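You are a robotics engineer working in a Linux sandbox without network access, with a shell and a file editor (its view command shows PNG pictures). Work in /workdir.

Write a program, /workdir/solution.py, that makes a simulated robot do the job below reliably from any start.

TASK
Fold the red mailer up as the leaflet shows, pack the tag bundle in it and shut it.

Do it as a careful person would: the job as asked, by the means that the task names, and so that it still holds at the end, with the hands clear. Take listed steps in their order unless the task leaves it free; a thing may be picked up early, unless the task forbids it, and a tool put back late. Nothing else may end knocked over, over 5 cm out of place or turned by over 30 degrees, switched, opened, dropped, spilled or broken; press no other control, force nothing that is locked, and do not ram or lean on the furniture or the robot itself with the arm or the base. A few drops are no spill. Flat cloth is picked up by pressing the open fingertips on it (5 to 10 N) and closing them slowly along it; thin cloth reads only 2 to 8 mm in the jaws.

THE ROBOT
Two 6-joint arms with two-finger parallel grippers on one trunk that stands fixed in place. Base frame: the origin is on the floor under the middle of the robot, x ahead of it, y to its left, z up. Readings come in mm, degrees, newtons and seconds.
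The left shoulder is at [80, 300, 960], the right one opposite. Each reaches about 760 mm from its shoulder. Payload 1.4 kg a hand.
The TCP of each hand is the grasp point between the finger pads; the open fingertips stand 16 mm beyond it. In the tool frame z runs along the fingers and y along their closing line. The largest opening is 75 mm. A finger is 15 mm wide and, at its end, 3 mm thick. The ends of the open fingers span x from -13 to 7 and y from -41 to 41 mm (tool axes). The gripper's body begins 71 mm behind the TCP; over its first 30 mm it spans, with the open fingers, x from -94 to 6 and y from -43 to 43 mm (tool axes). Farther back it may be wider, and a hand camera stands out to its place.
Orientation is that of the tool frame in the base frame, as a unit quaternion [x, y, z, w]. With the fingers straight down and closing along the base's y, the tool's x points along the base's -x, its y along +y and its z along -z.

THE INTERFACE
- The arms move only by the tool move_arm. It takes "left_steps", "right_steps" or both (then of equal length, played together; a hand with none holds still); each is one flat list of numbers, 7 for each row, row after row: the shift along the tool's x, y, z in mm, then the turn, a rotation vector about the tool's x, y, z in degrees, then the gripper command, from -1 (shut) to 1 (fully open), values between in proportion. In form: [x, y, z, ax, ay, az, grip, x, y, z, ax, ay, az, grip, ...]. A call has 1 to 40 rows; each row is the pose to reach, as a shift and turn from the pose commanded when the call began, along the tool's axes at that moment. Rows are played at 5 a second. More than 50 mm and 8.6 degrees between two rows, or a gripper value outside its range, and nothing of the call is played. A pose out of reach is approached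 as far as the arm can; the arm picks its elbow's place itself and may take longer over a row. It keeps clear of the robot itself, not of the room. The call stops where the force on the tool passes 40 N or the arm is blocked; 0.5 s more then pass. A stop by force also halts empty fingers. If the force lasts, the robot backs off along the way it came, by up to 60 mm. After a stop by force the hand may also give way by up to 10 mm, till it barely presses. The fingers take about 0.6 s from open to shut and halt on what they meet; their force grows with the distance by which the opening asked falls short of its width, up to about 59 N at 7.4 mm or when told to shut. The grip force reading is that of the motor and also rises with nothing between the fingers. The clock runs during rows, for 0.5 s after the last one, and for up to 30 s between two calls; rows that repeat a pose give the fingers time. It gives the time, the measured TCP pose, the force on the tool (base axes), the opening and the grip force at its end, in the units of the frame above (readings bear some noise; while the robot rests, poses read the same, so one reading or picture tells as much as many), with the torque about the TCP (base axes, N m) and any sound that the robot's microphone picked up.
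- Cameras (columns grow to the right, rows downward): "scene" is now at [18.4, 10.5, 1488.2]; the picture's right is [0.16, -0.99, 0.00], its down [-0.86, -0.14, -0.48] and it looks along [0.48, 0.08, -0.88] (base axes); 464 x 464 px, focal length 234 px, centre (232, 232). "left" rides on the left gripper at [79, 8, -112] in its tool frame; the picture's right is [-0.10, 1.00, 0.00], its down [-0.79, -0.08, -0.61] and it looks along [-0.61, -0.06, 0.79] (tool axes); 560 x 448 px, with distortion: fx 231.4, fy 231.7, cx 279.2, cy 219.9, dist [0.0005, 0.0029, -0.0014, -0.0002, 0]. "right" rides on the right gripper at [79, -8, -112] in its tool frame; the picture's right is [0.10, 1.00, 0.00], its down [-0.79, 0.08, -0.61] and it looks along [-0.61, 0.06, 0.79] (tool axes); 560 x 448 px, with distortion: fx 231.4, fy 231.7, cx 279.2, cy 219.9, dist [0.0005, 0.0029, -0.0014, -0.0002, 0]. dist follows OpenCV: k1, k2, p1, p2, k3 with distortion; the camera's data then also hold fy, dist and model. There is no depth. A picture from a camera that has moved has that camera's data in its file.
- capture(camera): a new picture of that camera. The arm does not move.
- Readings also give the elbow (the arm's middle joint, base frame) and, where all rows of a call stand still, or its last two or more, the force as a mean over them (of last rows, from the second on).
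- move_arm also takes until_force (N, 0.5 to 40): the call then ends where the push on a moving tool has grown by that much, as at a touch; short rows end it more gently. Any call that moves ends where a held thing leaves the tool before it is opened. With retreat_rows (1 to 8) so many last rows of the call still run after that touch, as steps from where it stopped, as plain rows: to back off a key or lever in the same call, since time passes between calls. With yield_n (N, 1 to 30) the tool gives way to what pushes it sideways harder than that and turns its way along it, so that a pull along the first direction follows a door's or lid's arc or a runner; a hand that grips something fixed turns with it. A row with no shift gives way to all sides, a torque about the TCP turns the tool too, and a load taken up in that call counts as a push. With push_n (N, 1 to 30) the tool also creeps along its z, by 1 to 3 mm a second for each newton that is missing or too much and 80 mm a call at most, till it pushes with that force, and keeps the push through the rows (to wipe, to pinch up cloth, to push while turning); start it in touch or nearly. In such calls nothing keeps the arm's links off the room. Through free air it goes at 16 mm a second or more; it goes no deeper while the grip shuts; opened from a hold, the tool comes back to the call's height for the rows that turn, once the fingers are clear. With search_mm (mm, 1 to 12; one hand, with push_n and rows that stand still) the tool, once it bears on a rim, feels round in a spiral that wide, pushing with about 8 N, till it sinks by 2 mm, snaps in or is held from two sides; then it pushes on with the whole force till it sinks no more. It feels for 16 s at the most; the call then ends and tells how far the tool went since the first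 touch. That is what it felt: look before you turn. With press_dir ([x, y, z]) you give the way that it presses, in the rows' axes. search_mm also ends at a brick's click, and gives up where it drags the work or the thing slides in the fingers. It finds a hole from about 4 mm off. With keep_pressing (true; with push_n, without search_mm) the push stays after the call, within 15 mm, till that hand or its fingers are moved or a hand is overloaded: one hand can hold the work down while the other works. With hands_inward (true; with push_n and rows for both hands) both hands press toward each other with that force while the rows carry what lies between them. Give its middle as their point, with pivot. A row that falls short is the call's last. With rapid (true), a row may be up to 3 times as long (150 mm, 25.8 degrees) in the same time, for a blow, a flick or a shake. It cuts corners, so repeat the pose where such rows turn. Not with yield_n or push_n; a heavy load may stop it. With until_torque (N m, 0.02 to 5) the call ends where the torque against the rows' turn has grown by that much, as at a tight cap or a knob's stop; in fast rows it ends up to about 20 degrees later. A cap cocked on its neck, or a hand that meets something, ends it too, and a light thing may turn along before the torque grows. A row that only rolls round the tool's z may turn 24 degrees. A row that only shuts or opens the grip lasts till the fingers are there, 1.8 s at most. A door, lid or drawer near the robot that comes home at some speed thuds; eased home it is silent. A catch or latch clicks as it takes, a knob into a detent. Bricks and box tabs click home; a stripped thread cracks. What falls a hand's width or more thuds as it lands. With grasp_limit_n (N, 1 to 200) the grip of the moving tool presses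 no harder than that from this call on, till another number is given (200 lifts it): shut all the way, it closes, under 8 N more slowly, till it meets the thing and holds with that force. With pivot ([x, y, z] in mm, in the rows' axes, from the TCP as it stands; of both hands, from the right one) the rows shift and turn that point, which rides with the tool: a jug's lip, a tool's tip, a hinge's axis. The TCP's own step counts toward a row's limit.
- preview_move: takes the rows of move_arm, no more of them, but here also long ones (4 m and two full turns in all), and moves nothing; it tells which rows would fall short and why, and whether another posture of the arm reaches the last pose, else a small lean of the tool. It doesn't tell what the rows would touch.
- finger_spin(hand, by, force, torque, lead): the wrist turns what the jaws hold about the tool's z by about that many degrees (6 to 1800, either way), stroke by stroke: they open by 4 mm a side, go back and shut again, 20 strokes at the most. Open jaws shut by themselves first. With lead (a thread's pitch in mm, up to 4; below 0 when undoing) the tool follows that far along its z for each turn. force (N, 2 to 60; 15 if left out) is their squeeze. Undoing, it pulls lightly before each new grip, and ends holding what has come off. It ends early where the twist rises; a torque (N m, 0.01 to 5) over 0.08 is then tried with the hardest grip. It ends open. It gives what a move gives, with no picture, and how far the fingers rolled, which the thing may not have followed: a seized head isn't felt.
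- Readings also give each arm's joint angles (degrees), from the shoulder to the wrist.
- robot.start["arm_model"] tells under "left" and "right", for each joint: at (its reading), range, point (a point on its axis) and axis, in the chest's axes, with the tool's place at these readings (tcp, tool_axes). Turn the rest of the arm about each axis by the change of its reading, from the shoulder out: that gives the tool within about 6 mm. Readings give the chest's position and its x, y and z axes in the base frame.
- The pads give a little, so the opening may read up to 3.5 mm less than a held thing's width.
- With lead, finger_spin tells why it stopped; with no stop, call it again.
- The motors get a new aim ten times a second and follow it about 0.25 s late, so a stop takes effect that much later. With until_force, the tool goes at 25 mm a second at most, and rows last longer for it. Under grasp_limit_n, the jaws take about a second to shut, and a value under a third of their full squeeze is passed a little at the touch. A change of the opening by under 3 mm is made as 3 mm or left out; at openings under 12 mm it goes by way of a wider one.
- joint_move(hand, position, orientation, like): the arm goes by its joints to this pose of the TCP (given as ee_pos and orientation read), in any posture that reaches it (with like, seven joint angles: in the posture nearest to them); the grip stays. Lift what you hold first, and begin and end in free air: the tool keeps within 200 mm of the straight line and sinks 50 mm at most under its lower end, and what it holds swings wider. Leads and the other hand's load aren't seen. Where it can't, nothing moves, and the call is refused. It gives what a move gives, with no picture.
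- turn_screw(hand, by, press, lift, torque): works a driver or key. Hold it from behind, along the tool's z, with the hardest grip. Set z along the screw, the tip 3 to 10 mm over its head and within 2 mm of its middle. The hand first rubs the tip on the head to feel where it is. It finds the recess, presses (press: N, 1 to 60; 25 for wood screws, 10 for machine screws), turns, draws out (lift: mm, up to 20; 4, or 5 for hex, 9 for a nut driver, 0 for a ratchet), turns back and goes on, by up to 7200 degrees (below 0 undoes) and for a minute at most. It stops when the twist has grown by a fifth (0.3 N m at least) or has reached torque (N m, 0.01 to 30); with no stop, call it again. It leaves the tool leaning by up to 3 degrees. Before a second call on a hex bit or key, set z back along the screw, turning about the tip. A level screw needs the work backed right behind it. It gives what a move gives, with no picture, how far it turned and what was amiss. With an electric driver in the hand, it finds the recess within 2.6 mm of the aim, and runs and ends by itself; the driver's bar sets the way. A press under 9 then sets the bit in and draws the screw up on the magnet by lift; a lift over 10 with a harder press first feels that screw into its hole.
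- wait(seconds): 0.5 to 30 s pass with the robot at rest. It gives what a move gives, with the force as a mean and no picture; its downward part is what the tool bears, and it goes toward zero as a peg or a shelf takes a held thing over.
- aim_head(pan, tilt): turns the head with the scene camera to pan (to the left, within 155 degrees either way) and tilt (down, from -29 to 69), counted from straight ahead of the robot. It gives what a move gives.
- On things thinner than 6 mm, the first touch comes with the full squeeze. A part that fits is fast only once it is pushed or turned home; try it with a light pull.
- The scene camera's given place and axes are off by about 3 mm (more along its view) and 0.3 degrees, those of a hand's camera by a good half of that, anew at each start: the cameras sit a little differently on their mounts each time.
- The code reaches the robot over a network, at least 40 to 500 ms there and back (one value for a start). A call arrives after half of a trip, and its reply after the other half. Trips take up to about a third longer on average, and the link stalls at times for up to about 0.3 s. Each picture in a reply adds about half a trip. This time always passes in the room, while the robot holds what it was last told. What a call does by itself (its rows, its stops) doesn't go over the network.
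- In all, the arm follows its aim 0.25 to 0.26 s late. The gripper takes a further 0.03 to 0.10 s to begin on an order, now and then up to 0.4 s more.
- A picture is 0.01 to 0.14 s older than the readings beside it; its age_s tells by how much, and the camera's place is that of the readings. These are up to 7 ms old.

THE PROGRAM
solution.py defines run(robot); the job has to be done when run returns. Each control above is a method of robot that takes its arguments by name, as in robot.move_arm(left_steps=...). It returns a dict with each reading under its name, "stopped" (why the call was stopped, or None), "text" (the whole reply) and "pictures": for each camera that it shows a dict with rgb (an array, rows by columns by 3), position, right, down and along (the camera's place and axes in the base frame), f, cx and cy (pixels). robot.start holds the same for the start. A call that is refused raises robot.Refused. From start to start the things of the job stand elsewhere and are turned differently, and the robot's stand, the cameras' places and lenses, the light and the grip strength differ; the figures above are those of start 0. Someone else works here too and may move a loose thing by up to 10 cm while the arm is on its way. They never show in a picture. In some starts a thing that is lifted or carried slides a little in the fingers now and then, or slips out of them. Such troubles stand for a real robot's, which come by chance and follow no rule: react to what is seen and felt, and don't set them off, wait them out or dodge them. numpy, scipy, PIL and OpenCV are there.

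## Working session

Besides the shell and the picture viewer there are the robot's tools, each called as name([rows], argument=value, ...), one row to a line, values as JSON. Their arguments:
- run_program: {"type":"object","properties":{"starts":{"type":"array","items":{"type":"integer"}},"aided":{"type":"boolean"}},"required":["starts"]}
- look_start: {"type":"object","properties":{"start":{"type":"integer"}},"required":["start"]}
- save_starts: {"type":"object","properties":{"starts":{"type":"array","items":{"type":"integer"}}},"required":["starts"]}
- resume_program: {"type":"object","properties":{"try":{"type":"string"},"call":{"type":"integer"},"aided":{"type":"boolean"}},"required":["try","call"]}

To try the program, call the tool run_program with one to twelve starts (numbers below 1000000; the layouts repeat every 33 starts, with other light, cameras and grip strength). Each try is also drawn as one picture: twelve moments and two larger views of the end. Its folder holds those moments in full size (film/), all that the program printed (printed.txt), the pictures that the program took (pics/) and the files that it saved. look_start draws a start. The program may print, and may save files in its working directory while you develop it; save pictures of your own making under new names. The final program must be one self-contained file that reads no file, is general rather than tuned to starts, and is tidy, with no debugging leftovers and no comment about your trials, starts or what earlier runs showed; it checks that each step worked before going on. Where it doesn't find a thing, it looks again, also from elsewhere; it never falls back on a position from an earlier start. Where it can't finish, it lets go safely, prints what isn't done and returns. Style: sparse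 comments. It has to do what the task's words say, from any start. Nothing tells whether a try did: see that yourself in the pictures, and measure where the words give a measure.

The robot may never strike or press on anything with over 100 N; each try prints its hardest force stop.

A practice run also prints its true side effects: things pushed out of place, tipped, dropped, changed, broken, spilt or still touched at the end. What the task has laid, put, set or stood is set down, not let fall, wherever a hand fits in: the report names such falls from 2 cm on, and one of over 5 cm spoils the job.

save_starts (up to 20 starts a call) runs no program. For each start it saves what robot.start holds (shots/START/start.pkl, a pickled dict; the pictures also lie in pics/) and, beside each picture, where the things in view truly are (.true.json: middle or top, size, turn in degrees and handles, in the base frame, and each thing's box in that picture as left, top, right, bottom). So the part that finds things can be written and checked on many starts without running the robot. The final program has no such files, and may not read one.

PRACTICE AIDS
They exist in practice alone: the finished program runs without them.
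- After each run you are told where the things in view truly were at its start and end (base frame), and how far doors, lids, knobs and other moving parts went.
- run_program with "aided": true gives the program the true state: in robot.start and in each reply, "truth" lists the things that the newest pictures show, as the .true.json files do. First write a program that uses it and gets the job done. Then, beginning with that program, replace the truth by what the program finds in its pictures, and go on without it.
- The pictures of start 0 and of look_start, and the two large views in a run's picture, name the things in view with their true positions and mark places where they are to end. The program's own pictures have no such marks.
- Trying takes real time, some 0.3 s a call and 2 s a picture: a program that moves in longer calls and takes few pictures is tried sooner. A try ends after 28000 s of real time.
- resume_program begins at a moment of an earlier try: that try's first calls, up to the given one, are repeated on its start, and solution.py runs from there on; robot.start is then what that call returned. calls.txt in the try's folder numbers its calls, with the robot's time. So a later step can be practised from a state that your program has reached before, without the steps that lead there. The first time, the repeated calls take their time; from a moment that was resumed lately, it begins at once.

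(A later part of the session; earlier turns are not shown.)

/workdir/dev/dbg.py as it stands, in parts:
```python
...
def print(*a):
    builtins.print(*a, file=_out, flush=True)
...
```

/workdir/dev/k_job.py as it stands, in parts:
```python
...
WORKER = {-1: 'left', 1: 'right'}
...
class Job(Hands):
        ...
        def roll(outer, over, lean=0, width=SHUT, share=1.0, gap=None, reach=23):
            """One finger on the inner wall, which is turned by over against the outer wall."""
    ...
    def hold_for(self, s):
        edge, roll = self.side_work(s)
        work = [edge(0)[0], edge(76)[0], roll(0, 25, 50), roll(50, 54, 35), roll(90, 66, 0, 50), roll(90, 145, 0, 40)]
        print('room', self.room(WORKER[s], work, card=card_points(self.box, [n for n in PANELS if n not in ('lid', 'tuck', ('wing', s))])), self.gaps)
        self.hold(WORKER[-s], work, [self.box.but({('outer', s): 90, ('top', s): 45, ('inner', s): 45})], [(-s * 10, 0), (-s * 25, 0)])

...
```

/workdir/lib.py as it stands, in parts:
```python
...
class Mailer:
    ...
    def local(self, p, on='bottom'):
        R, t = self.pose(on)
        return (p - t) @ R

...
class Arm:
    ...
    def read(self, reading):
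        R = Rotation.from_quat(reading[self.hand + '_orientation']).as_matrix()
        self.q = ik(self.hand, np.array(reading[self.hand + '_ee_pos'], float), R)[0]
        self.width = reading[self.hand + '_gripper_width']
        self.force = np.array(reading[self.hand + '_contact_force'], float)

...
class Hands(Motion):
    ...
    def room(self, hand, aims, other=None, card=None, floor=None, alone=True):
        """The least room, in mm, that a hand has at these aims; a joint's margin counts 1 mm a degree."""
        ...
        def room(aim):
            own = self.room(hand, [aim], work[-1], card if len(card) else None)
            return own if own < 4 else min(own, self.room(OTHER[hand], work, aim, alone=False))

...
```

```bash
cd /workdir && cat dev/a_kin.py dev/b_model.py dev/d_arm.py
```

```text
import cv2
import numpy as np
from scipy.ndimage import map_coordinates
from scipy.optimize import least_squares
from scipy.spatial import ConvexHull
from scipy.spatial.transform import Rotation

HANDS = ('left', 'right')
SIGN = {'left': 1.0, 'right': -1.0}
OTHER = {'left': 'right', 'right': 'left'}
TABLE = 740.0
UP = np.array([0.0, 0.0, 1.0])

# ---------------------------------------------------------------- arms

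LIMITS = np.array([[-148, 173], [-88, 118], [2, 175], [-88, 88], [2, 178], [-118, 118]], float)
ZERO = np.array([0, 0, 13.77, -13.77, 90, 0])
UPPER, FORE, LINK = 264.0, 252.25, 74.0
WRIST = np.array([-44.0, 0.0, -166.3])
STIFF = np.array([340, 430, 300, 18, 18, 16.0])  # N m / rad
FLEX = 0.2  # share of a joint's give that its motor doesn't read
# joint offsets, shoulder shift and tilt, camera shift and turn
CAL_MEAN = np.array([0, 0.25, 0.1, 0, 0, 0, 0, 0, -1.5, 0.1, -0.85, 0, 0, 0, 0, 0, 0])
CAL_SD = np.array([0.5, 0.5, 0.5, 2.5, 2.5, 2.5, 12, 8, 3, 0.3, 0.4, 1.5, 1.5, 2, 0.2, 0.2, 0.2])


def vec(*a):
    return np.array(a, float)


def unit(v):
    v = np.asarray(v, float)
    return v / np.linalg.norm(v)


def cross(a, b):
    return np.array([a[1] * b[2] - a[2] * b[1], a[2] * b[0] - a[0] * b[2], a[0] * b[1] - a[1] * b[0]])


def spin(degrees):
    return cv2.Rodrigues(np.radians(np.asarray(degrees, float)))[0]


def rotvec(R):
    return Rotation.from_matrix(R).as_rotvec(degrees=True)


def frame(z, x):
    z = unit(z)
    x = unit(np.asarray(x, float) - z * np.dot(x, z))
    return np.column_stack([x, cross(z, x), z])


def wrap(degrees):
    return (degrees + 180) % 360 - 180


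def shoulder(hand):
    return vec(60, 300 * SIGN[hand], 960)


def ik(hand, p, R):
    """Joint angles of a TCP pose, and by how many degrees they stay inside their ranges."""
    s = SIGN[hand]
    w = p + R @ WRIST - shoulder(hand)
    a = np.arctan2(w[1], w[0])
    out, side = vec(np.cos(a), np.sin(a), 0), vec(-np.sin(a), np.cos(a), 0)
    z = R[:, 2]
    pitch = np.arctan2(z @ out, z[2]) % (2 * np.pi)
    r, h = np.hypot(w[0], w[1]) - 20 - LINK * np.sin(pitch), w[2] - LINK * np.cos(pitch)
    d = np.hypot(r, h)
    elbow = np.arccos(np.clip((d * d - UPPER ** 2 - FORE ** 2) / (2 * UPPER * FORE), -1, 1))
    lift = np.arctan2(r, h) - np.arctan2(FORE * np.sin(elbow), UPPER + FORE * np.cos(elbow))
    x0 = out * np.cos(pitch) - UP * np.sin(pitch)
    roll = np.arctan2(cross(x0, R[:, 0]) @ z, x0 @ R[:, 0])
    yaw = np.arcsin(np.clip(z @ side, -1, 1))
    q = np.degrees([-s * a, lift, elbow, pitch - lift - elbow, s * yaw, -s * roll]) + ZERO
    return q, min((q - LIMITS[:, 0]).min(), (LIMITS[:, 1] - q).min(), (UPPER + FORE - d) / 2)


def fk(hand, q):
    """TCP pose at the joint angles q, with each joint's axis and a point on it."""
    s = SIGN[hand]
    q = np.radians(q - ZERO)
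    a = -s * q[0]
    out, side = vec(np.cos(a), np.sin(a), 0), vec(-np.sin(a), np.cos(a), 0)
    way = [out * np.sin(t) + UP * np.cos(t) for t in np.cumsum(q[1:4])]
    points = np.cumsum([shoulder(hand), 20 * out, UPPER * way[0], FORE * way[1], LINK * way[2], 0 * UP], axis=0)
    x0 = cross(side, way[2])
    z = way[2] * np.cos(q[4]) + side * np.sin(s * q[4])
    x = x0 * np.cos(q[5]) - s * cross(z, x0) * np.sin(q[5])
    R = np.column_stack([x, cross(z, x), z])
    return points[5] - R @ WRIST, R, np.array([-s * UP, side, side, side, -s * x0, -s * z]), points


def levers(axes, points, at):
    """Joint torques (N m) for each newton at a point."""
    return np.cross(axes, at - points) / 1000


def sag(hand, q):
    p, R, axes, points = fk(hand, q)
    torque = np.zeros(6)
    for centre, mass, n in (((points[1] + points[2]) / 2, 1.4, 2), ((points[2] + points[3]) / 2, 1.0, 3),
                            ((points[3] + points[4]) / 2, 0.45, 4), (points[4] + 20 * R[:, 2], 0.4, 5),
                            (p + R @ vec(-35, 0, -95), 0.6, 6)):
        torque[:n] -= 9.81 * mass * levers(axes[:n], points[:n], centre)[:, 2]
    return FLEX * np.degrees(torque / STIFF)


def true_pose(hand, cal, q):
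    """Where the tool truly is, q being the read angles with their unread give added."""
    p, R = fk(hand, q + cal[:6])[:2]
    B = spin([cal[9], cal[10], 0])
    return shoulder(hand) + cal[6:9] + B @ (p - shoulder(hand)), B @ R


# ---------------------------------------------------------------- the mailer
# Its frame: origin on the table under the middle of the bottom, u along the box, v toward the lid, z up.

CARD = 1.6
SIDE, TOP, INNER, END = 80.8, 127.8, 132.55, 178.0
WALL, RIM, LID, TUCK, TIP = 46.0, 92.7, 93.1, 182.7, 223.9
EAR, WING = 78.4, 72.4


def both_sides(half):
    return half + [(-u, v) for u, v in half[::-1] if u]


def build_panels():
    """name: (parent, point on the crease, its direction, outline when flat)."""
    notch = [(0, -82), (5.5, -83.4), (9.3, -87), (10.8, -RIM)]
    ear = [(EAR, 47.8), (116, 47.8), (120.1, 52), (120.1, 75.3), (95.2, 90.2), (EAR, 91.2)]
    wing = [(WING, 95), (81.4, 96.7), (92.4, 104.8), (102.8, 118.1), (111.2, 132.9), (111.2, 164.2), (WING, 177.8)]
    tuck = [(68.3, TUCK), (68.3, 203.4), (66, 213), (57.6, 221.2), (48.5, TIP)]
    panels = {
        'bottom': (None, None, None, both_sides([(SIDE, -WALL), (SIDE, WALL)])),
        'front': ('bottom', (0, -WALL), (-1, 0), both_sides(notch + [(EAR, -RIM), (EAR, -WALL)])),
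        'back': ('bottom', (0, WALL), (1, 0), both_sides([(EAR, WALL), (EAR, LID)])),
        'lid': ('back', (0, LID), (1, 0), both_sides([(WING, LID), (WING, TUCK)])),
        'tuck': ('lid', (0, TUCK), (1, 0), both_sides(tuck)),
    }
    for s in (-1, 1):
        for name, parent, u, outline in (
                ('outer', 'bottom', SIDE, [(SIDE, -46.4), (TOP, -46.4), (TOP, 46.4), (SIDE, 46.4)]),
                ('top', ('outer', s), TOP, [(TOP, -43.8), (INNER, -43.5), (INNER, 43.5), (TOP, 43.8)]),
                ('inner', ('top', s), INNER, [(INNER, -43.5), (END, -40.7), (END, 40.7), (INNER, 43.5)]),
                ('front ear', 'front', EAR, [(u, -v) for u, v in ear[::-1]]),
                ('back ear', 'back', EAR, ear),
                ('wing', 'lid', WING, wing)):
            panels[name, s] = (parent, (s * u, 0), (0, -s), [(s * u, v) for u, v in outline[::s]])
    return panels


PANELS = build_panels()
CREASES = [name for name in PANELS if name != 'bottom']


class Mailer:
    """Where the mailer stands and how far each crease is folded."""

    def __init__(self, place, angles=None):
        self.place = np.array(place, float)  # x, y, turn of u
        self.angles = {**dict.fromkeys(CREASES, 0.0), **(angles or {})}
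        self.R = spin([0, 0, self.place[2]])
        self.origin = vec(self.place[0], self.place[1], TABLE)
        self.poses = {'bottom': (self.R, self.origin)}

    def but(self, angles):
        return Mailer(self.place, {**self.angles, **angles})

    def pose(self, name):
        if name not in self.poses:
            parent, at, axis, _ = PANELS[name]
            R, t = self.pose(parent)
            Q, at = spin(vec(*axis, 0) * self.angles[name]), vec(*at, CARD / 2)
            self.poses[name] = R @ Q, t + R @ (at - Q @ at)
        return self.poses[name]

    def at(self, u, v, z=0.0, on='bottom'):
        R, t = self.pose(on)
        return t + R @ vec(u, v, z)

    def way(self, u, v, z=0.0, on='bottom'):
        return self.pose(on)[0] @ vec(u, v, z)

    def local(self, p, on='bottom'):
        R, t = self.pose(on)
        return (p - t) @ R

    def corners(self, name):
        R, t = self.pose(name)
        return OUTLINES[name] @ R.T + t


OUTLINES = {name: np.array([(u, v, CARD / 2) for u, v in panel[3]]) for name, panel in PANELS.items()}


class Bundle:
    SIZE = vec(105, 55, 22)

    def __init__(self, place):
        self.place = np.array(place, float)  # x, y, turn of its long side
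        self.R, self.origin = spin([0, 0, self.place[2]]), vec(*self.place[:2], TABLE)

    def points(self):
        grid = np.mgrid[-0.5:0.5:9j, -0.5:0.5:5j, 0:1:3j].reshape(3, -1).T
        return grid * self.SIZE @ self.R.T + self.origin


# ---------------------------------------------------------------- moving

POINT = vec(0, 0, 16)  # the ends of the shut fingers, in the tool frame
SHUT, OPEN = 0.0, 75.0


class Trouble(Exception):
    pass


class Aim:
    """A wanted place p of a point of the tool, with its orientation, opening and the force it is to push with."""

    def __init__(self, p, R, width=SHUT, push=(0, 0, 0), tip=POINT):
        self.p, self.R, self.width = np.array(p, float), R, width
        self.push, self.tip = np.array(push, float), np.array(tip, float)

    def but(self, **changes):
        return Aim(**{**vars(self), **changes})

    def shifted(self, by, **changes):
        return self.but(p=self.p + by, **changes)

    def about(self, tip):
        return self.but(p=self.p + self.R @ (tip - self.tip), tip=tip)

    def tcp(self):
        return self.p - self.R @ self.tip

    def toward(self, b, t):
        def mix(x, y):
            return x + (y - x) * t
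        return Aim(mix(self.p, b.p), self.R @ spin(rotvec(self.R.T @ b.R) * t), mix(self.width, b.width),
                   mix(self.push, b.push), mix(self.tip, b.tip))


class Arm:
    def __init__(self, hand, reading):
        self.hand, self.cal = hand, CAL_MEAN.copy()
        self.read(reading)
        self.sent = self.q.copy()
        self.aim = self.actual()

    def read(self, reading):
        R = Rotation.from_quat(reading[self.hand + '_orientation']).as_matrix()
        self.q = ik(self.hand, np.array(reading[self.hand + '_ee_pos'], float), R)[0]
        self.width = reading[self.hand + '_gripper_width']
        self.force = np.array(reading[self.hand + '_contact_force'], float)

    def bent(self):
        return self.q + sag(self.hand, self.q) + FLEX * (self.q - self.sent)

    def actual(self, tip=POINT):
        return Aim(*true_pose(self.hand, self.cal, self.bent()), self.width, tip=0 * UP).about(tip)

    def joints(self, aim):
        """The angles to command for an aim, and their margin."""
        B, base = spin([self.cal[9], self.cal[10], 0]), shoulder(self.hand)
        q, margin = ik(self.hand, base + B.T @ (aim.tcp() - base - self.cal[6:9]), B.T @ aim.R)
        p, R, axes, points = fk(self.hand, q)
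        give = (1 + FLEX) * np.degrees(levers(axes, points, p + R @ aim.tip) @ aim.push / STIFF)
        return q - self.cal[:6] - sag(self.hand, q) + give, margin

    def aim_at(self, q, width):
        return Aim(*true_pose(self.hand, self.cal, q + sag(self.hand, q)), width, tip=0 * UP).about(POINT)

    def pushing(self, tip=POINT):
        """The force that the tool pushes with, told from the joints' give."""
        p, R, axes, points = fk(self.hand, self.q)
        weight = 1 / vec(1.3, 1.5, 1.5, 0.1, 0.1, 0.1)
        A = levers(axes, points, p + R @ tip) * weight[:, None]
        return np.linalg.lstsq(A, np.radians(self.sent - self.q) * STIFF * weight, rcond=None)[0]


class Motion:
    def __init__(self, robot):
        self.robot = robot
        self.arms = {h: Arm(h, robot.start) for h in HANDS}
        self.heard = ''

    def line(self, hand, aims, speed=120, start=None):
        """Rows along straight lines through the aims."""
        arm = self.arms[hand]
        rows, a = [], start or arm.aim
        for b in aims:
            a = a.about(b.tip)
            (p0, R0), (p1, R1) = (fk(hand, arm.joints(x)[0])[:2] for x in (a, b))
            far = max(np.linalg.norm(p1 - p0), np.linalg.norm(b.p - a.p))
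            n = int(max(far / (speed / 5), np.linalg.norm(rotvec(R0.T @ R1)) / min(7, speed / 10),
                        abs(b.width - a.width) / 25) + 0.99) or 1
            rows += [a.toward(b, (i + 1) / n) for i in range(n)]
            a = b
        return rows

    def swing(self, hand, aim, start=None, pace=1.0):
        """Rows on which the joints turn evenly."""
        arm = self.arms[hand]
        start = start or arm.aim
        q0, q1 = arm.joints(start)[0], arm.joints(aim)[0]
        poses = [fk(hand, q0 + (q1 - q0) * t)[:2] for t in np.linspace(0, 1, 9)]
        steps = [max(np.linalg.norm(b[0] - a[0]) / 42, np.linalg.norm(rotvec(a[1].T @ b[1])) / 7.5)
                 for a, b in zip(poses, poses[1:])]
        n = int(max(8 * max(steps) / pace, abs(aim.width - start.width) / 25)) + 1
        return [arm.aim_at(q0 + (q1 - q0) * t, start.width + (aim.width - start.width) * t)
                for t in np.arange(1, n) / n] + [aim]

    def play(self, rows, **options):
        """Plays the rows of one hand or both; False where the robot stopped or fell short."""
        for hand, aims in rows.items():
            if min(self.arms[hand].joints(aim)[1] for aim in aims) < 0:
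                raise Trouble(f"the {hand} arm doesn't reach")
        for first in range(0, max(map(len, rows.values())), 40):
            last = min(first + 40, max(map(len, rows.values())))
            steps, ends = {}, {}
            for hand, aims in rows.items():
                arm = self.arms[hand]
                p0, R0 = fk(hand, arm.sent)[:2]
                steps[hand + '_steps'] = numbers = []
                for i in range(first, last):
                    aim = aims[min(i, len(aims) - 1)]
                    q = arm.joints(aim)[0]
                    p, R = fk(hand, q)[:2]
                    numbers += map(float, [*(R0.T @ (p - p0)), *rotvec(R0.T @ R), np.clip(aim.width / 37.5 - 1, -1, 1)])
                    ends[hand] = q, aim
            reply = self.robot.move_arm(**steps, **options)
            failed = self.take(reply, ends)
            if failed:
                return False
        return True

    def take(self, reply, ends):
        self.heard += reply['text']
        failed = bool(reply['stopped']) or 'out of reach' in reply['text']
        for hand, arm in self.arms.items():
            arm.read(reply)
            if hand in ends:
                arm.sent, arm.aim = ends[hand]
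                if reply['stopped'] or hand + ' hand out of reach' in reply['text']:
                    arm.sent = arm.q.copy()
                    arm.aim = arm.actual().but(width=arm.aim.width)
        return failed

    def go(self, hand, *aims, speed=120, **options):
        return self.play({hand: self.line(hand, aims, speed)}, **options)

    def look(self, camera):
        picture = self.robot.capture(camera=camera)['pictures'][camera]
        view = View(picture)
        if camera in HANDS:
            arm = self.arms[camera]
            p, R = fk(camera, arm.q)[:2]
            view.mount = arm.bent(), R.T @ (view.position - p), R.T @ view.axes
            view.position, view.axes = camera_pose(camera, arm.cal, view.mount)
        return view


def camera_pose(hand, cal, mount):
    q, offset, axes = mount
    p, R = true_pose(hand, cal, q)
    return p + R @ (offset + cal[11:14]), R @ spin(cal[14:17]) @ axes


def calibrate(hand, sights):
    """The arm's errors from views of the flat blank: (mount, camera position, camera axes) each."""
    def misfit(cal):
        rows = [(cal - CAL_MEAN) / CAL_SD]
        for mount, position, axes in sights:
            p, R = camera_pose(hand, cal, mount)
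            rows += [(p - position) / 0.5, rotvec(R @ axes.T) / 0.1]
        return np.concatenate(rows)
    return least_squares(misfit, CAL_MEAN, loss='soft_l1', f_scale=3).x
```

```bash
cd /workdir && cat dev/c_view.py dev/e_room.py dev/f_hands.py
```

```text
# ---------------------------------------------------------------- pictures

class View:
    """A picture with the place of its camera."""

    def __init__(self, picture, position=None, axes=None):
        self.picture = picture
        self.rgb = picture['rgb'].astype(np.float32)
        u, _, vt = np.linalg.svd(np.column_stack([picture[k] for k in ('right', 'down', 'along')]))
        self.position = np.array(picture['position'], float) if position is None else position
        self.axes = u @ vt if axes is None else axes
        self.focal = vec(picture['f'], picture.get('fy', picture['f']))
        self.centre = vec(picture['cx'], picture['cy'])
        self.dist = picture.get('dist', np.zeros(5))

    def project(self, points, nudge=None):
        position, axes = self.nudged(nudge)
        c = (points - position) @ axes
        z = np.where(c[..., 2] > 15, c[..., 2], np.nan)
        x, y = c[..., 0] / z, c[..., 1] / z
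        k1, k2, p1, p2, k3 = self.dist
        r2 = np.minimum(x * x + y * y, 4)
        k = 1 + r2 * (k1 + r2 * (k2 + r2 * k3))
        xy = np.stack([x * k + 2 * p1 * x * y + p2 * (r2 + 2 * x * x), y * k + p1 * (r2 + 2 * y * y) + 2 * p2 * x * y], -1)
        return xy * self.focal + self.centre

    def nudged(self, nudge):
        if nudge is None:
            return self.position, self.axes
        return self.position + nudge[:3], spin(nudge[3:]) @ self.axes

    def inside(self, px, margin=4):
        h, w = self.rgb.shape[:2]
        return (px[..., 0] > margin) & (px[..., 0] < w - margin) & (px[..., 1] > margin) & (px[..., 1] < h - margin)


def sample(image, px):
    return map_coordinates(image, [px[..., 1], px[..., 0]], order=1, mode='nearest')


def edge_points(step=3.5):
    """Points along each panel's outline: panel, point, outward normal, and whether another panel joins there."""
    rows = []
    for k, (name, outline) in enumerate(OUTLINES.items()):
        for a, b in zip(outline, np.roll(outline, -1, axis=0)):
            length = np.linalg.norm(b - a)
            n = cross(b - a, UP) / length
            count = int(length / step)
            for t in (np.arange(count) + 0.5) / max(count, 1):
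                p = a + (b - a) * t
                if abs(p[0]) > END - 1 and abs(p[1]) < 12:
                    continue
                near = [max(cv2.pointPolygonTest(o[:, :2].astype(np.float32), tuple((p + n * d)[:2]), False)
                            for other, o in OUTLINES.items() if other != name) >= 0 for d in (0.5, 5)]
                rows.append([k, *p, *n, near[0], near[1]])
    rows = np.array(rows)
    return rows[:, 0].astype(int), rows[:, 1:4], rows[:, 4:7], rows[:, 7] > 0, rows[:, 8] > 0


EDGE_PANEL, EDGE_POINT, EDGE_NORMAL, EDGE_JOINED, EDGE_NEAR = edge_points()


def peak(score):
    """Place of each row's highest score, between samples."""
    i, k = np.arange(len(score)), score.argmax(1).clip(1, score.shape[1] - 2)
    a, b, c = score[i, k - 1], score[i, k], score[i, k + 1]
    return k + np.clip(0.5 * (a - c) / np.minimum(a - 2 * b + c, -1e-3), -1, 1), np.where(np.minimum(a, c) > 0, b, 0)


def outline_edges(view, mailer, nudge, reach):
    """Where the flat blank's outline shows in a picture: points, pixels found and normals there."""
    free = ~EDGE_JOINED & ~EDGE_NEAR
    P, N = EDGE_POINT[free] @ mailer.R.T + mailer.origin, EDGE_NORMAL[free] @ mailer.R.T
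    P[:, 2] += np.where(((view.nudged(nudge)[0] - P) * N).sum(1) > 0, -CARD / 2, CARD / 2)
    px = view.project(P, nudge)
    along = view.project(P + np.cross(UP, N), nudge) - px
    n = np.column_stack([along[:, 1], -along[:, 0]]) / np.linalg.norm(along, axis=1)[:, None]
    n *= np.sign((n * (view.project(P + N, nudge) - px)).sum(1))[:, None]
    ok = view.inside(px) & np.isfinite(n[:, 0])
    P, px, n = P[ok], px[ok], n[ok]
    s = np.arange(-reach - 4, reach + 4.1, 0.5)
    line = px[:, None] + s[:, None] * n[:, None]
    r, g = sample(view.rgb[..., 0], line), sample(cv2.GaussianBlur(view.rgb[..., 1], (0, 0), 0.5), line)
    red = r > 1.8 * g + 4
    k, strength = peak((g[:, 10:-6] - g[:, 6:-10]) * red[:, :-16] * ~red[:, 16:])
    good = strength > 12
    return P[good], (px + (0.5 * k - reach)[:, None] * n)[good], n[good]


def camera_from_blank(view, mailer, reaches=(24, 16, 9, 4, 2)):
    """The camera's true place as the flat blank shows it, or None."""
    nudge = np.zeros(6)
    for reach in reaches:
        P, found, n = outline_edges(view, mailer, nudge, reach)
        if len(P) < 60:
            return None
        fit = least_squares(lambda x: np.r_[((view.project(P, x) - found) * n).sum(1), x[:3] / 30, x[3:] / 10],
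                            nudge, loss='cauchy', f_scale=max(reach / 5, 0.5))
        nudge = fit.x
    spread = np.sqrt(np.diag(np.linalg.inv(fit.jac.T @ fit.jac)))
    if np.median(np.abs(fit.fun)) > 0.3 or spread[:3].max() > 4:
        return None
    return view.nudged(nudge)


# ---------------------------------------------------------------- room for the hands

def block(*corners):
    hull = ConvexHull(np.array(corners, float))
    return np.unique(hull.equations.round(5), axis=0), hull.points


def slab(*levels):
    """A convex piece from its cuts across the tool: (z, x from, x to, y from, y to) each."""
    return block(*[(x, y, z) for z, x0, x1, y0, y1 in levels for x in (x0, x1) for y in (y0, y1)])


FINGER = [slab((16, -5, 7, 0, 2.8), (-13, -33, 7, 0, 9)), slab((-13, -33, 7, 0, 9), (-52, -72, 7, 0, 25), (-68, -80, 7, 0, 25))]
PALM = [slab((-64, -94, 7, -43, 43), (-101, -94, 7, -43, 43)), slab((-101, -78, -10, -34, 34), (-170, -78, -10, -34, 34)),
        slab((-100, -10, 100, -20, 20), (-138, -10, 100, -20, 20))]
# balls round the links: link, place, radius
BALLS = np.array([(0, 0, 0, -150, 43), (0, 12, 0, -80, 36), (0, 16, 0, -17, 36), (1, -5, 0, -60, 49), (1, -67, 0, 0, 36),
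                  (1, 0, 0, -6, 36), (2, -44, 0, -150, 33), (2, -55, 22, -72, 41), (2, -55, -22, -72, 41),
                  (2, -20, 0, -35, 30), (2, 88, 0, -120, 14)], float)


def skin(pieces, step=14):
    """Points along the edges of convex pieces."""
    points = [a + (b - a) * t for _, corners in pieces for i, a in enumerate(corners) for j, b in enumerate(corners[:i])
              if i ^ j in (1, 2) or i - j == 4 for t in np.linspace(0, 1, int(np.linalg.norm(b - a) / step) + 2)]
    return np.unique(np.round(points, 2), axis=0)


FINGER_SKIN, PALM_SKIN = skin(FINGER), skin(PALM, 20)


def hand_points(aim):
    finger = FINGER_SKIN + (0, aim.width / 2, 0)
    return np.vstack([finger, finger * (1, -1, 1), PALM_SKIN]) @ aim.R.T + aim.tcp()


def hand_gap(aim, points):
    """How far each point is from the hand."""
    local = (points - aim.tcp()) @ aim.R
    beside = np.column_stack([local[:, 0], np.abs(local[:, 1]) - aim.width / 2, local[:, 2]])
    return np.min([(p @ planes[:, :3].T + planes[:, 3]).max(1)
                   for p, pieces in ((beside, FINGER), (local, PALM)) for planes, _ in pieces], axis=0)


def arm_balls(hand, q):
    p, R, axes, points = fk(hand, q)
    links = [(frame(points[k] - points[k - 1], cross(axes[1], points[k] - points[k - 1])), points[k]) for k in (3, 4)]
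    links.append((R, p))
    return np.array([links[int(b[0])][0] @ b[1:4] + links[int(b[0])][1] for b in BALLS])


def arms_gap(left, right):
    """The room between the two arms' links, from their balls."""
    gap = np.linalg.norm(left[:, None] - right, axis=2) - BALLS[:, 4:] - BALLS[:, 4]
    gap[7:, 7:] = np.inf
    return gap.min()


def body_gap(points, radius=0):
    """How far points stay from the slab that carries the arms."""
    ahead, above = points[:, 0] - 170, np.abs(points[:, 2] - 830) - 40
    return (np.hypot(np.maximum(ahead, 0), np.maximum(above, 0)) + np.minimum(np.maximum(ahead, above), 0) - radius).min()


# ---------------------------------------------------------------- hands at the table

PARK = vec(-45, 0, 100, 70, 90, 0)
SPOTS = [vec(u, v, CARD) for u, v in ((-104, 0), (104, 0), (0, 138), (0, 0), (0, -66), (-155, 0), (155, 0), (0, 203))]


def cos(degrees):
    return np.cos(np.radians(degrees))


def sin(degrees):
    return np.sin(np.radians(degrees))


def panel_grid(outline, step=11):
    low, high = outline.min(0), outline.max(0)
    inner = [(u, v, CARD / 2) for u in np.arange(low[0] + 2, high[0], step) for v in np.arange(low[1] + 2, high[1], step)
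             if cv2.pointPolygonTest(outline[:, :2].astype(np.float32), (u, v), False) > 0]
    rim = [a + (b - a) * t for a, b in zip(outline, np.roll(outline, -1, axis=0))
           for t in np.linspace(0, 1, int(np.linalg.norm(b - a) / step) + 1, endpoint=False)]
    return np.array(inner + rim)


GRIDS = {name: panel_grid(outline) for name, outline in OUTLINES.items()}


def card_points(box, skip=()):
    return np.vstack([grid @ box.pose(name)[0].T + box.pose(name)[1] for name, grid in GRIDS.items() if name not in skip])


def pointing(azimuth, tilt):
    return vec(cos(azimuth) * sin(tilt), sin(azimuth) * sin(tilt), -cos(tilt))


def lowest_tip(R):
    """The point of the shut fingers that meets the table first."""
    return vec(1 - np.clip(30 * R[2, 0], -6, 6), -np.clip(15 * R[2, 1], -2.7, 2.7), 16)


def facing(hand, p, z, x, most=106):
    """An orientation with z as given and x as near to the wanted way as the wrist can roll."""
    R = frame(z, x)
    for _ in range(4):
        roll = ik(hand, p - R @ POINT, R)[0][5]
        R = R @ spin([0, 0, SIGN[hand] * (roll - np.clip(roll, -most, most))])
    return R


class Hands(Motion):
    def __init__(self, robot):
        super().__init__(robot)
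        self.box = self.bundle = self.front_edge = None

    def shape(self, hand, aim):
        q, margin = self.arms[hand].joints(aim)
        return aim, hand_points(aim), arm_balls(hand, q), margin

    def room(self, hand, aims, other=None, card=None, floor=None, alone=True):
        """The least room, in mm, that a hand has at these aims; a joint's margin counts 1 mm a degree."""
        beside, its_points, its_balls, _ = self.shape(OTHER[hand], other or self.arms[OTHER[hand]].aim)
        gaps = []
        for aim, points, balls, margin in (self.shape(hand, aim) for aim in aims):
            gaps.append([margin, arms_gap(balls, its_balls), hand_gap(aim, its_points).min(), hand_gap(beside, points).min(),
                         body_gap(points), body_gap(balls[:7], BALLS[:7, 4]),
                         points[-len(PALM_SKIN):, 2].min() - TABLE if floor is None else points[:, 2].min() - TABLE - floor,
                         99 if card is None else hand_gap(aim, card).min(),
                         np.maximum(self.front_edge + 365 - points[:, 0], points[:, 2] - TABLE - 320).min()])
        self.gaps = np.min(gaps, axis=0)
        return self.gaps.min() if alone else self.gaps[1:4].min()

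    def things(self):
        points = card_points(self.box)
        return points if self.bundle is None else np.vstack([points, self.bundle.points()])

    def travel(self, hand, goal):
        """Takes a free hand to a goal on a way that keeps clear of everything."""
        arm, things = self.arms[hand], self.things()
        start = arm.aim.but(push=0 * UP)
        middle = (arm.joints(start)[0] + arm.joints(goal)[0]) / 2
        park = arm.aim_at(PARK, goal.width)
        ways = [[]] + [[arm.aim_at(middle - (0, up, 0, 0, 0, 0), goal.width)] for up in (8, 16, 26)]
        for up in (50, 110):
            a, b = start.shifted(UP * up), goal.shifted(UP * up)
            ways += [[a], [b], [a, b]]
        a, b = (x.shifted(-50 * x.R[:, 2] + 20 * UP) for x in (start, goal))
        ways += [[a], [b], [a, b], [park], [a, park, b]]
        needed = min(self.room(hand, [start, goal], card=things, floor=0) - 3, 15)
        best = -np.inf, None
        for way in ways:
            stops = [start] + way + [goal]
            rows = sum((self.swing(hand, b, a) for a, b in zip(stops, stops[1:])), [])
            best = max(best, (self.room(hand, rows, card=things, floor=0), rows), key=lambda x: x[0])
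            if best[0] >= needed:
                break
        if best[0] < min(needed, 2):
            raise Trouble(f'no free way for the {hand} hand')
        return self.play({hand: best[1]})

    def park(self, hand):
        self.travel(hand, self.arms[hand].aim_at(PARK, SHUT))

    def hold(self, hand, work, boxes, spots, force=20):
        """Pins the bottom down, clear of the other hand's work and of the card in all these states."""
        card = np.vstack([card_points(box, ['bottom']) for box in boxes])
        card = card[card[:, 2] > TABLE + 4]
        work = work[::max(len(work) // 7, 1)] + work[-1:]
        out = np.degrees(np.arctan2(*(self.box.origin - shoulder(hand))[1::-1]))

        def options():
            for tilt in (30, 20, 42):
                for azimuth in (0, 25, 50, -25, 75):
                    for roll in (0, 45, -45, 90, -90):
                        R = frame(pointing(out - SIGN[hand] * azimuth, tilt), -pointing(out, 90)) @ spin([0, 0, roll])
                        yield from (Aim(self.box.at(u, v, CARD), R, tip=lowest_tip(R)) for u, v in spots)

        def room(aim):
            own = self.room(hand, [aim], work[-1], card if len(card) else None)
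            return own if own < 4 else min(own, self.room(OTHER[hand], work, aim, alone=False))

        aim = choose(options(), room)
        if self.room(hand, [aim], alone=False) < min(room(aim), 15):
            self.park(OTHER[hand])
        self.press(hand, aim, force)

    def press(self, hand, aim, force):
        self.travel(hand, aim.shifted(-aim.R[:, 2] * 60))
        self.go(hand, aim.shifted(-aim.R[:, 2] * 4), speed=100)
        self.go(hand, aim.shifted(UP * 2), aim.but(push=-UP * 4), aim.but(push=-UP * force), speed=50)

    def let_go(self, hand, back=70):
        aim = self.arms[hand].aim.but(push=0 * UP)
        self.go(hand, aim, aim.shifted(UP * 4), aim.shifted(-aim.R[:, 2] * back), speed=90)

    def leaning(self, hand, p, tilt):
        """The shut fingers on a point, the hand leaning toward its shoulder."""
        out = np.degrees(np.arctan2(*(p - shoulder(hand))[1::-1]))
        R = frame(pointing(out - 15 * SIGN[hand] * (tilt > 0), tilt), -pointing(out, 90))
        return Aim(p, R, tip=lowest_tip(R))

    def shove_plan(self, path):
        """Fingertips of both hands on the flat blank along a path of its places, or None."""
        best = 0, None
        for spots in ((a, b) for a in SPOTS for b in SPOTS if np.linalg.norm(a - b) > 145):
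            points = [[Mailer(place).at(*spot) for spot in spots] for place in (path[0], path[len(path) // 2], path[-1])]
            if min(a[1] - b[1] for a, b in points) < 20:
                continue
            far = [max(np.linalg.norm((p[k] - shoulder(hand))[:2]) for p in points) for k, hand in enumerate(HANDS)]
            tilts = [np.clip((d - 440) / 3.6, 12, 44) for d in far]
            if max(far) > 640:
                continue
            aims = [[self.leaning(hand, p[k], tilts[k]) for k, hand in enumerate(HANDS)] for p in points]
            best = max(best, (min(self.room('left', [a], b) if self.arms['right'].joints(b)[1] > 4 else -1 for a, b in aims),
                              (spots, tilts)), key=lambda x: x[0])
            if best[0] > 12:
                break
        if best[1]:
            return {hand: [self.leaning(hand, Mailer(place).at(*spot), tilt) for place in path]
                    for hand, spot, tilt in zip(HANDS, *best[1])}

    def shove(self, rows, force=16):
        for hand in HANDS:
            self.travel(hand, rows[hand][0].shifted(UP * 30))
        self.together({h: [r[0].shifted(UP * 3), r[0].but(push=-UP * 4), r[0].but(push=-UP * force)] for h, r in rows.items()}, 50)
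        drags = {}
        for hand, aims in rows.items():
            ways = np.gradient([a.p for a in aims], axis=0)
            ways /= np.linalg.norm(ways, axis=1, keepdims=True) + 0.5
            drags[hand] = [a.but(push=force * (0.55 * way - UP)) for a, way in zip(aims, ways)]
            drags[hand] = [aims[0].toward(drags[hand][0], 0.5).but(push=(drags[hand][0].push - force * UP) / 2)] + drags[hand]
            drags[hand] += [drags[hand][-1], aims[-1].but(push=(drags[hand][-1].push - force * UP) / 2), aims[-1].but(push=-force * UP)]
        self.play(drags)
        self.together({h: [r[-1], r[-1].shifted(UP * 30)] for h, r in rows.items()}, 60)

    def together(self, aims, speed):
        return self.play({hand: self.line(hand, way, speed) for hand, way in aims.items()})


def choose(options, room, enough=10, least=0):
    """The first option with enough room, else the one with the most."""
    best = -np.inf, None
    for option in options:
        best = max(best, (room(option), option), key=lambda x: x[0])
        if best[0] >= enough:
            break
    if best[0] < least:
        raise Trouble('no room for the hands')
    return best[1]
```

```bash
cd /workdir && cat dev/dbg.py dev/x1.py mk.sh o sheet.py; ls runs | tail -5; cat shots/11/pics/000_scene.true.json | head -150
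```

```text
import builtins, pickle, time
np.set_printoptions(precision=1, suppress=True, linewidth=200)
_out = open('out.txt', 'w')
def print(*a):
    builtins.print(*a, file=_out, flush=True)
TN = {'front wall':'front','back wall':'back','lid':'lid','tuck flap':'tuck'}
for _s,_n in ((-1,'left'),(1,'right')):
    for _a,_b in (('outer wall','outer'),('wall top','top'),('inner wall','inner'),('front ear','front ear'),('back ear','back ear'),('lid wing','wing')): TN[f'{_n} {_a}']=(_b,_s)
PIV={'front':(0,-46),'back':(0,46),'lid':(0,93.1),'tuck':(0,182.7)}
for _s in(-1,1): PIV.update({('outer',_s):(_s*80.8,0),('top',_s):(_s*127.8,0),('inner',_s):(_s*132.55,0),('front ear',_s):(_s*78.4,-70),('back ear',_s):(_s*78.4,70),('wing',_s):(_s*72.4,137.1)})
def short(n): return n if isinstance(n,str) else 'LR'[n[1]>0]+''.join(w[0] for w in n[0].split())
ONLY=[]
def fmt(ang): return ' '.join(f'{short(k)}={ang[k]:.0f}' for k in CREASES if k in ang and abs(ang[k])>0.9 and (not ONLY or short(k) in ONLY))
class Spy:
    """wraps the robot: counts calls, keeps the truth"""
    def __init__(self, robot):
        self.robot=robot; self.start=robot.start; self.Refused=robot.Refused; self.n=0; self.ang={}; self.m=None; self.t=0; self.bundle=None; self.pics=[]; self.tilt=0; self.z=741
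        self.note(robot.start)
    def note(self,r):
        self.t=r.get('time',self.t); tr=r.get('truth') or []; self.truth=tr; self.seen={}; piv={}
        for t in tr:
            nm=t['name'].replace('red mailer ','')
            if nm in TN: self.seen[TN[nm]]=t['now']; piv[TN[nm]]=t['pivot']
            if nm=='tag bundle': self.bundle=t
        for t in tr:
            for sd,nm in ((-1,'left'),(1,'right')):
                if t['name']==f'red mailer {nm} inner wall' and ('top',sd) not in self.seen and abs(self.seen.get(('outer',sd),self.ang.get(('outer',sd),0)))<5:
                    self.seen['top',sd]=float(np.degrees(np.arcsin(np.clip((t['centre'][2]-741)/27.5,-1,1)))-t['now']*0.83)
        self.ang.update(self.seen)
        for t in tr:
            if t['name']=='red mailer':
                x0=np.array([*t['centre'][:2],t['yaw']]); self.tilt=t['tilt']; self.z=t['centre'][2]
                def f(x):
                    m=Mailer(x,self.ang); return np.concatenate([(x-x0)]+[(m.at(*PIV[k],0.8,on=k)-p)[:2] for k,p in piv.items() if PANELS[k][0]=='bottom' or PANELS[k][0] in piv])
                self.m=Mailer(least_squares(f,x0,loss='soft_l1').x,self.ang)
        if self.m is not None: self.m=self.m.but(self.ang)
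    def __getattr__(self,name):
        def call(**kw):
            r=getattr(self.robot,name)(**kw); self.n+=1
            if name!='preview_move': self.note(r)
            extra=[l for l in r['text'].split('\n') if not l.startswith(('left_','right_','time','chest','head','left joints','right joints','taken','every row'))]
            if extra and name!='capture': print('   !',self.n,extra)
            if name=='capture':
                self.last=r['pictures'][kw['camera']]
            return r
        return call
def show(M,h,tag='',m=None,tip=None):
    arm=M.arms[h]; m=m or M.robot.m; a=arm.actual(arm.aim.tip if tip is None else tip)
    print(f"{M.robot.n} {tag} {h[0]} at{m.local(a.p)} err{(a.p-arm.aim.p)@m.R} push{arm.pushing(a.tip)@m.R} F{-arm.force@m.R} w{arm.width}")
def snap(M,cam,name=None,tag='',all=False):
    v=M.look(cam); S=M.robot
    if name: pickle.dump((v.picture,dict(position=v.position,axes=v.axes,place=S.m.place,ang=dict(S.ang),seen=S.seen,cam=cam,arms={h:vars(M.arms[h].actual()) for h in HANDS})),open(f'{S.n:03d}{name}.pkl','wb'))
    print('    ',tag,S.m.place,f'tilt {S.tilt} z {S.z}' if S.tilt else '',fmt(S.ang if all else S.seen))
    return v
def save_state(M,**more):
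    pickle.dump(dict(arms={h:(a.cal,a.sent,vars(a.aim)) for h,a in M.arms.items()},ang=M.box.angles,place=M.box.place,bundle=M.bundle.place,**more),open(f'state{M.robot.n}.pk','wb')); print('STATE',M.robot.n)
HP = np.array([[0,0,16],[7,45,-71],[7,-45,-71],[-94,45,-71],[-94,-45,-71],[105,25,-100],[105,-25,-100],[105,25,-140],[105,-25,-140],[-44,0,-200]], float)

def hop(M,h,aim,high=800):
    arm=M.arms[h]; q0,q1=arm.joints(arm.aim)[0],arm.joints(aim)[0]; lift=np.zeros(6)
    low=lambda q:(lambda p,R:(p+HP@R.T)[:,2].min())(*fk(h,q)[:2]); high=min(high,low(q0)-3,low(q1)-3)
    while min(low(a+(b-a)*t) for a,b in((q0,(q0+q1)/2+lift),((q0+q1)/2+lift,q1)) for t in np.linspace(0,1,9))<high and lift[1]>-30: lift[1]-=3
    if lift[1]<0:
        mid=arm.aim_at((q0+q1)/2+lift,aim.width); return M.play({h:M.swing(h,mid)+M.swing(h,aim,mid)})
    return M.play({h:M.swing(h,aim)})
def dev_calibrate(M,m,n=6):
    rng=np.random.default_rng(1)
    U=np.array([(178,0),(-178,0),(178,40),(-178,40),(178,-40),(-178,-40),(100,-88),(-100,-88),(0,-92),(119,70),(-119,70),(108,150),(-108,150),(50,223),(-50,223)],float)
    P=np.array([m.at(*u) for u in U])
    M.play({h:M.swing(h,M.arms[h].aim_at(PARK,0)) for h in HANDS})
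    for h in HANDS:
        arm=M.arms[h]; v=View(M.robot.start['pictures'][h]); p0=np.array(M.robot.start[h+'_ee_pos']); R0=Rotation.from_quat(M.robot.start[h+'_orientation']).as_matrix()
        cp=R0.T@(v.position-p0); C=R0.T@v.axes; Q=[]
        for it in range(60000):
            q=rng.uniform([-20,0,50,-30,35,-110],[80,90,160,85,145,110]); p,R,_,_=fk(h,q); H=p+HP@R.T
            if H[:,2].min()<795 or H[:,2].min()>880 or H[:,0].max()>560 or H[:,0].min()<150 or R[2,2]>-0.45: continue
            c=(P-p-R@cp)@R@C; uv=231*c[:,:2]/c[:,2:]+[279,220]
            vis=(c[:,2]>0)&(uv[:,0]>10)&(uv[:,0]<550)&(uv[:,1]>10)&(uv[:,1]<400)&~((abs(uv[:,0]-290)<130)&(uv[:,1]>260))&(c[:,2]<330)
            if vis.sum()>=11: Q.append(q)
            if len(Q)>=30: break
        Q=np.array(Q); pick=[Q[np.abs(Q[:,5]).argmin()]]
        while len(pick)<n: pick.append(Q[np.min([np.linalg.norm((Q-p)*[2,1,1,1,1,0.6],axis=1) for p in pick],0).argmax()])
        sights=[]
        for q in sorted(pick,key=lambda q:q[5]):
            hop(M,h,arm.aim_at(q,0)); v=M.look(h); c=camera_from_blank(v,m)
            if c is None: print('no fit'); continue
            sights.append((v.mount,*c)); arm.cal=calibrate(h,sights); arm.aim=arm.aim_at(arm.sent,0)
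            print('  sight',h,c[0]-v.position,rotvec(c[1]@v.axes.T))
        print(h,[round(float(x),2) for x in arm.cal]); hop(M,h,arm.aim_at(PARK,0))
def restore(M):
    import base64
    st=pickle.loads(base64.b64decode(STATE)); S=M.robot
    for h,(cal,sent,aim) in st['arms'].items():
        a=M.arms[h]; a.cal=cal; a.sent=sent; a.aim=Aim(**aim)
    S.ang=st['ang']; S.m=Mailer(st['place'],S.ang); return st
def cs(a): return np.cos(np.radians(a))
def sn(a): return np.sin(np.radians(a))
def gaps(M,L,R):
    ql,ml=M.arms['left'].joints(L); qr,mr=M.arms['right'].joints(R)
    return np.array([ml,mr,arms_gap(arm_balls('left',ql),arm_balls('right',qr)),min(hand_gap(L,hand_points(R)).min(),hand_gap(R,hand_points(L)).min()),*[min(body_gap(hand_points(a)),body_gap(arm_balls(h,q)[:7],BALLS[:7,4])) for h,a,q in (('left',L,ql),('right',R,qr))]])
class DevMixin:
    def see(self,tag='',cam='scene',name=None,all=True):
        S=self.robot
        if self.box is not None: S.ang.update(self.box.angles)
        snap(self,cam,name,tag,False); self.box=S.m; return self.box
    def peek(self,tag='',cam='scene',name=None):
        snap(self,cam,name,tag,False)
class Dev(DevMixin,Job if 'Job' in globals() else Hands): pass
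def run(robot):
    S=Spy(robot); M=Dev(S)
    try:
        if 'STATE' in globals():
            st=restore(M); M.box=S.m; vars(M).update(st.get('more',{})); M.bundle=Bundle(st.get('bundle',(531,-178,91)))
        main(M,S)
    except Exception:
        import traceback; print(traceback.format_exc()); print(getattr(M,'gaps',None))
def keep(M): save_state(M,more={k:v for k,v in vars(M).items() if k in('front_edge','right_edge')})
def main(M,S):
    ONLY[:]='Lo Lt Li Lfe Lbe'.split()
    M.box=M.box.but({'back':88}); M.see()
    M.hold_for(-1); M.lift_side(-1); keep(M); M.roll_side(-1); keep(M); print(M.lock_side(-1)); M.let_go('right'); M.park('left'); M.see(); keep(M)
#!/bin/bash
# mk.sh X.py [state.pk]
cd /workdir; cat dev/[a-m]_*.py > lib.py; cat lib.py dev/dbg.py > solution.py
if [ -n "$2" ]; then echo "STATE='$(base64 -w0 $2)'" >> solution.py; fi
cat "$1" >> solution.py; python3 -m py_compile solution.py
#!/bin/bash
cd /workdir; d=$(ls -dt runs/* | head -1); echo $d; cat $d/out.txt
import sys,glob,pickle,cv2,numpy as np,os
# usage: sheet.py run names... [-c cols] [-s scale] [-r x0,y0,x1,y1]
a=sys.argv[1:]; opt={'-c':3,'-s':1.0,'-r':None,'-o':'v/a.png'}
for k in list(opt):
    if k in a:
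        i=a.index(k); opt[k]=a[i+1]; del a[i:i+2]
run=sorted(glob.glob(f'runs/{a[0]}*'))[-1] if a[0]!='last' else sorted(glob.glob('runs/*'))[-1]
ims=[]
for n in a[1:]:
    fs=sorted(glob.glob(f'{run}/{n}.pkl'),key=os.path.getmtime) or sorted(glob.glob(f'{run}/{n}.png')) or sorted(glob.glob(f'{run}/pics/{n}.png'))
    fs.sort()
    for f in fs:
        im=pickle.load(open(f,'rb'))[0]['rgb'][:,:,::-1].copy() if f.endswith('pkl') else cv2.imread(f)
        if im.shape[:2]==(448,560):
            im=cv2.rotate(im,cv2.ROTATE_180)
            if opt['-r']:
                x0,y0,x1,y1=map(int,opt['-r'].split(',')); im=im[y0:y1,x0:x1]
        elif im.shape[:2]==(464,464): im=cv2.resize(im[110:334,92:372],(560,448),interpolation=cv2.INTER_CUBIC)
        if ims: im=cv2.resize(im,ims[0].shape[1::-1],interpolation=cv2.INTER_CUBIC)
        else: im=cv2.resize(im,None,fx=float(opt['-s']),fy=float(opt['-s']),interpolation=cv2.INTER_CUBIC)
        im=cv2.convertScaleAbs(im,alpha=1.45)
        cv2.putText(im,os.path.basename(f)[:-4],(4,16),0,0.55,(0,255,255),2)
        ims.append(im)
c=min(int(opt['-c']),len(ims))
while len(ims)%c: ims.append(ims[0]*0)
cv2.imwrite(opt['-o'],np.vstack([np.hstack(ims[i:i+c]) for i in range(0,len(ims),c)]))
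049_start11
050_start11
051_start11
052_start11
053_start11
{"time_s": 0.0, "things": [{"name": "red mailer", "centre": [410.0, -9.0, 741.0], "size": [161.0, 92.0, 2.0], "yaw": -77.0, "tilt": 0, "foot_top_z": [740.0, 742.0], "box": [188, 215, 236, 248]}, {"name": "tag bundle", "centre": [531.0, -178.0, 751.0], "size": [105.0, 55.0, 22.0], "yaw": 91.0, "tilt": 0, "foot_top_z": [740.0, 762.0], "box": [236, 188, 264, 206]}, {"name": "red mailer inside", "top": [414.0, -8.0, 742.0], "size": [122.0, 66.0], "yaw": -77.0}, {"name": "red mailer left front ear", "centre": [323.0, 72.0, 741.0], "handles": [[323.0, 87.0, 741.0]], "moves": "turns", "axis": [0.98, 0.22, 0.0], "pivot": [325.0, 52.0, 741.0], "now": -0.0, "shut_open": [90.0, 0.0], "box": [186, 249, 200, 261]}, {"name": "red mailer left wall top", "centre": [382.0, 118.0, 741.0], "moves": "turns", "axis": [0.98, 0.22, 0.0], "pivot": [382.0, 116.0, 741.0], "now": -0.0, "shut_open": [90.0, 0.0], "box": [175, 233, 183, 253]}, {"name": "red mailer left outer wall", "centre": [388.0, 93.0, 741.0], "moves": "turns", "axis": [0.98, 0.22, 0.0], "pivot": [393.0, 70.0, 741.0], "now": -0.0, "shut_open": [90.0, 0.0], "box": [176, 228, 196, 254]}, {"name": "red mailer left inner wall", "centre": [376.0, 143.0, 741.0], "handles": [[373.0, 158.0, 741.0]], "moves": "turns", "axis": [0.98, 0.22, 0.0], "pivot": [381.0, 121.0, 741.0], "now": 0.0, "shut_open": [90.0, 0.0], "box": [164, 233, 181, 257]}, {"name": "red mailer front wall", "centre": [343.0, -24.0, 741.0], "moves": "turns", "axis": [-0.22, 0.98, 0.0], "pivot": [365.0, -19.0, 741.0], "now": 0.0, "shut_open": [90.0, 0.0], "box": [196, 234, 241, 260]}, {"name": "red mailer left back ear", "centre": [455.0, 101.0, 741.0], "handles": [[448.0, 115.0, 741.0]], "moves": "turns", "axis":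 [0.98, 0.22, 0.0], "pivot": [462.0, 83.0, 741.0], "now": 0.0, "shut_open": [90.0, 0.0], "box": [176, 219, 188, 231]}, {"name": "red mailer back wall", "centre": [478.0, 6.0, 741.0], "moves": "turns", "axis": [0.22, -0.98, 0.0], "pivot": [455.0, 1.0, 741.0], "now": -0.0, "shut_open": [90.0, 0.0], "box": [188, 205, 227, 228]}, {"name": "red mailer left lid wing", "centre": [527.0, 109.0, 741.0], "handles": [[533.0, 125.0, 741.0]], "moves": "turns", "axis": [0.98, 0.22, 0.0], "pivot": [528.0, 92.0, 741.0], "now": 0.0, "shut_open": [90.0, 0.0], "box": [176, 201, 183, 217]}, {"name": "red mailer right front ear", "centre": [365.0, -119.0, 741.0], "handles": [[372.0, -133.0, 741.0]], "moves": "turns", "axis": [-0.98, -0.22, 0.0], "pivot": [359.0, -101.0, 741.0], "now": -0.0, "shut_open": [90.0, 0.0], "box": [236, 231, 249, 244]}, {"name": "red mailer lid", "centre": [545.0, 21.0, 741.0], "moves": "turns", "axis": [0.22, -0.98, 0.0], "pivot": [501.0, 11.0, 741.0], "now": -0.0, "shut_open": [90.0, 0.0], "box": [180, 189, 221, 216]}, {"name": "red mailer right outer wall", "centre": [433.0, -111.0, 741.0], "moves": "turns", "axis": [-0.98, -0.22, 0.0], "pivot": [428.0, -88.0, 741.0], "now": -0.0, "shut_open": [90.0, 0.0], "box": [227, 210, 248, 234]}, {"name": "red mailer right back ear", "centre": [498.0, -90.0, 741.0], "handles": [[497.0, -105.0, 741.0]], "moves": "turns", "axis": [-0.98, -0.22, 0.0], "pivot": [496.0, -70.0, 741.0], "now": 0.0, "shut_open": [90.0, 0.0], "box": [223, 204, 236, 214]}, {"name": "red mailer right wall top", "centre": [439.0, -136.0, 741.0], "moves": "turns", "axis": [-0.98, -0.22, 0.0], "pivot": [438.0, -134.0, 741.0], "now": -0.0, "shut_open": [90.0, 0.0]}]}
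```

```bash
cd /workdir && python3 - <<'E'
import re
s=open('dev/k_job.py').read()
s=s.replace("roll(90, 66, 0, 50), roll(90, 145, 0, 40)]","roll(90, 66, 0, 50), roll(88, 130, -12, 54, reach=32), roll(90, 152, -20, 42, reach=32)]")
s=s.replace("[(-s * 10, 0), (-s * 25, 0)])","[(-s * 10, 0), (-s * 25, 0), (-s * 25, 15)])\n        print('holder', self.box.local(self.arms[WORKER[-s]].aim.p), self.arms[WORKER[-s]].aim.R[:, 2] @ self.box.R * 10, self.room(WORKER[s], work), self.gaps)")
open('dev/k_job.py','w').write(s)
E
ls runs/047*/state*; ./mk.sh dev/x1.py runs/047_start11/state5.pk
```

```text
runs/047_start11/state42.pk
runs/047_start11/state5.pk
```

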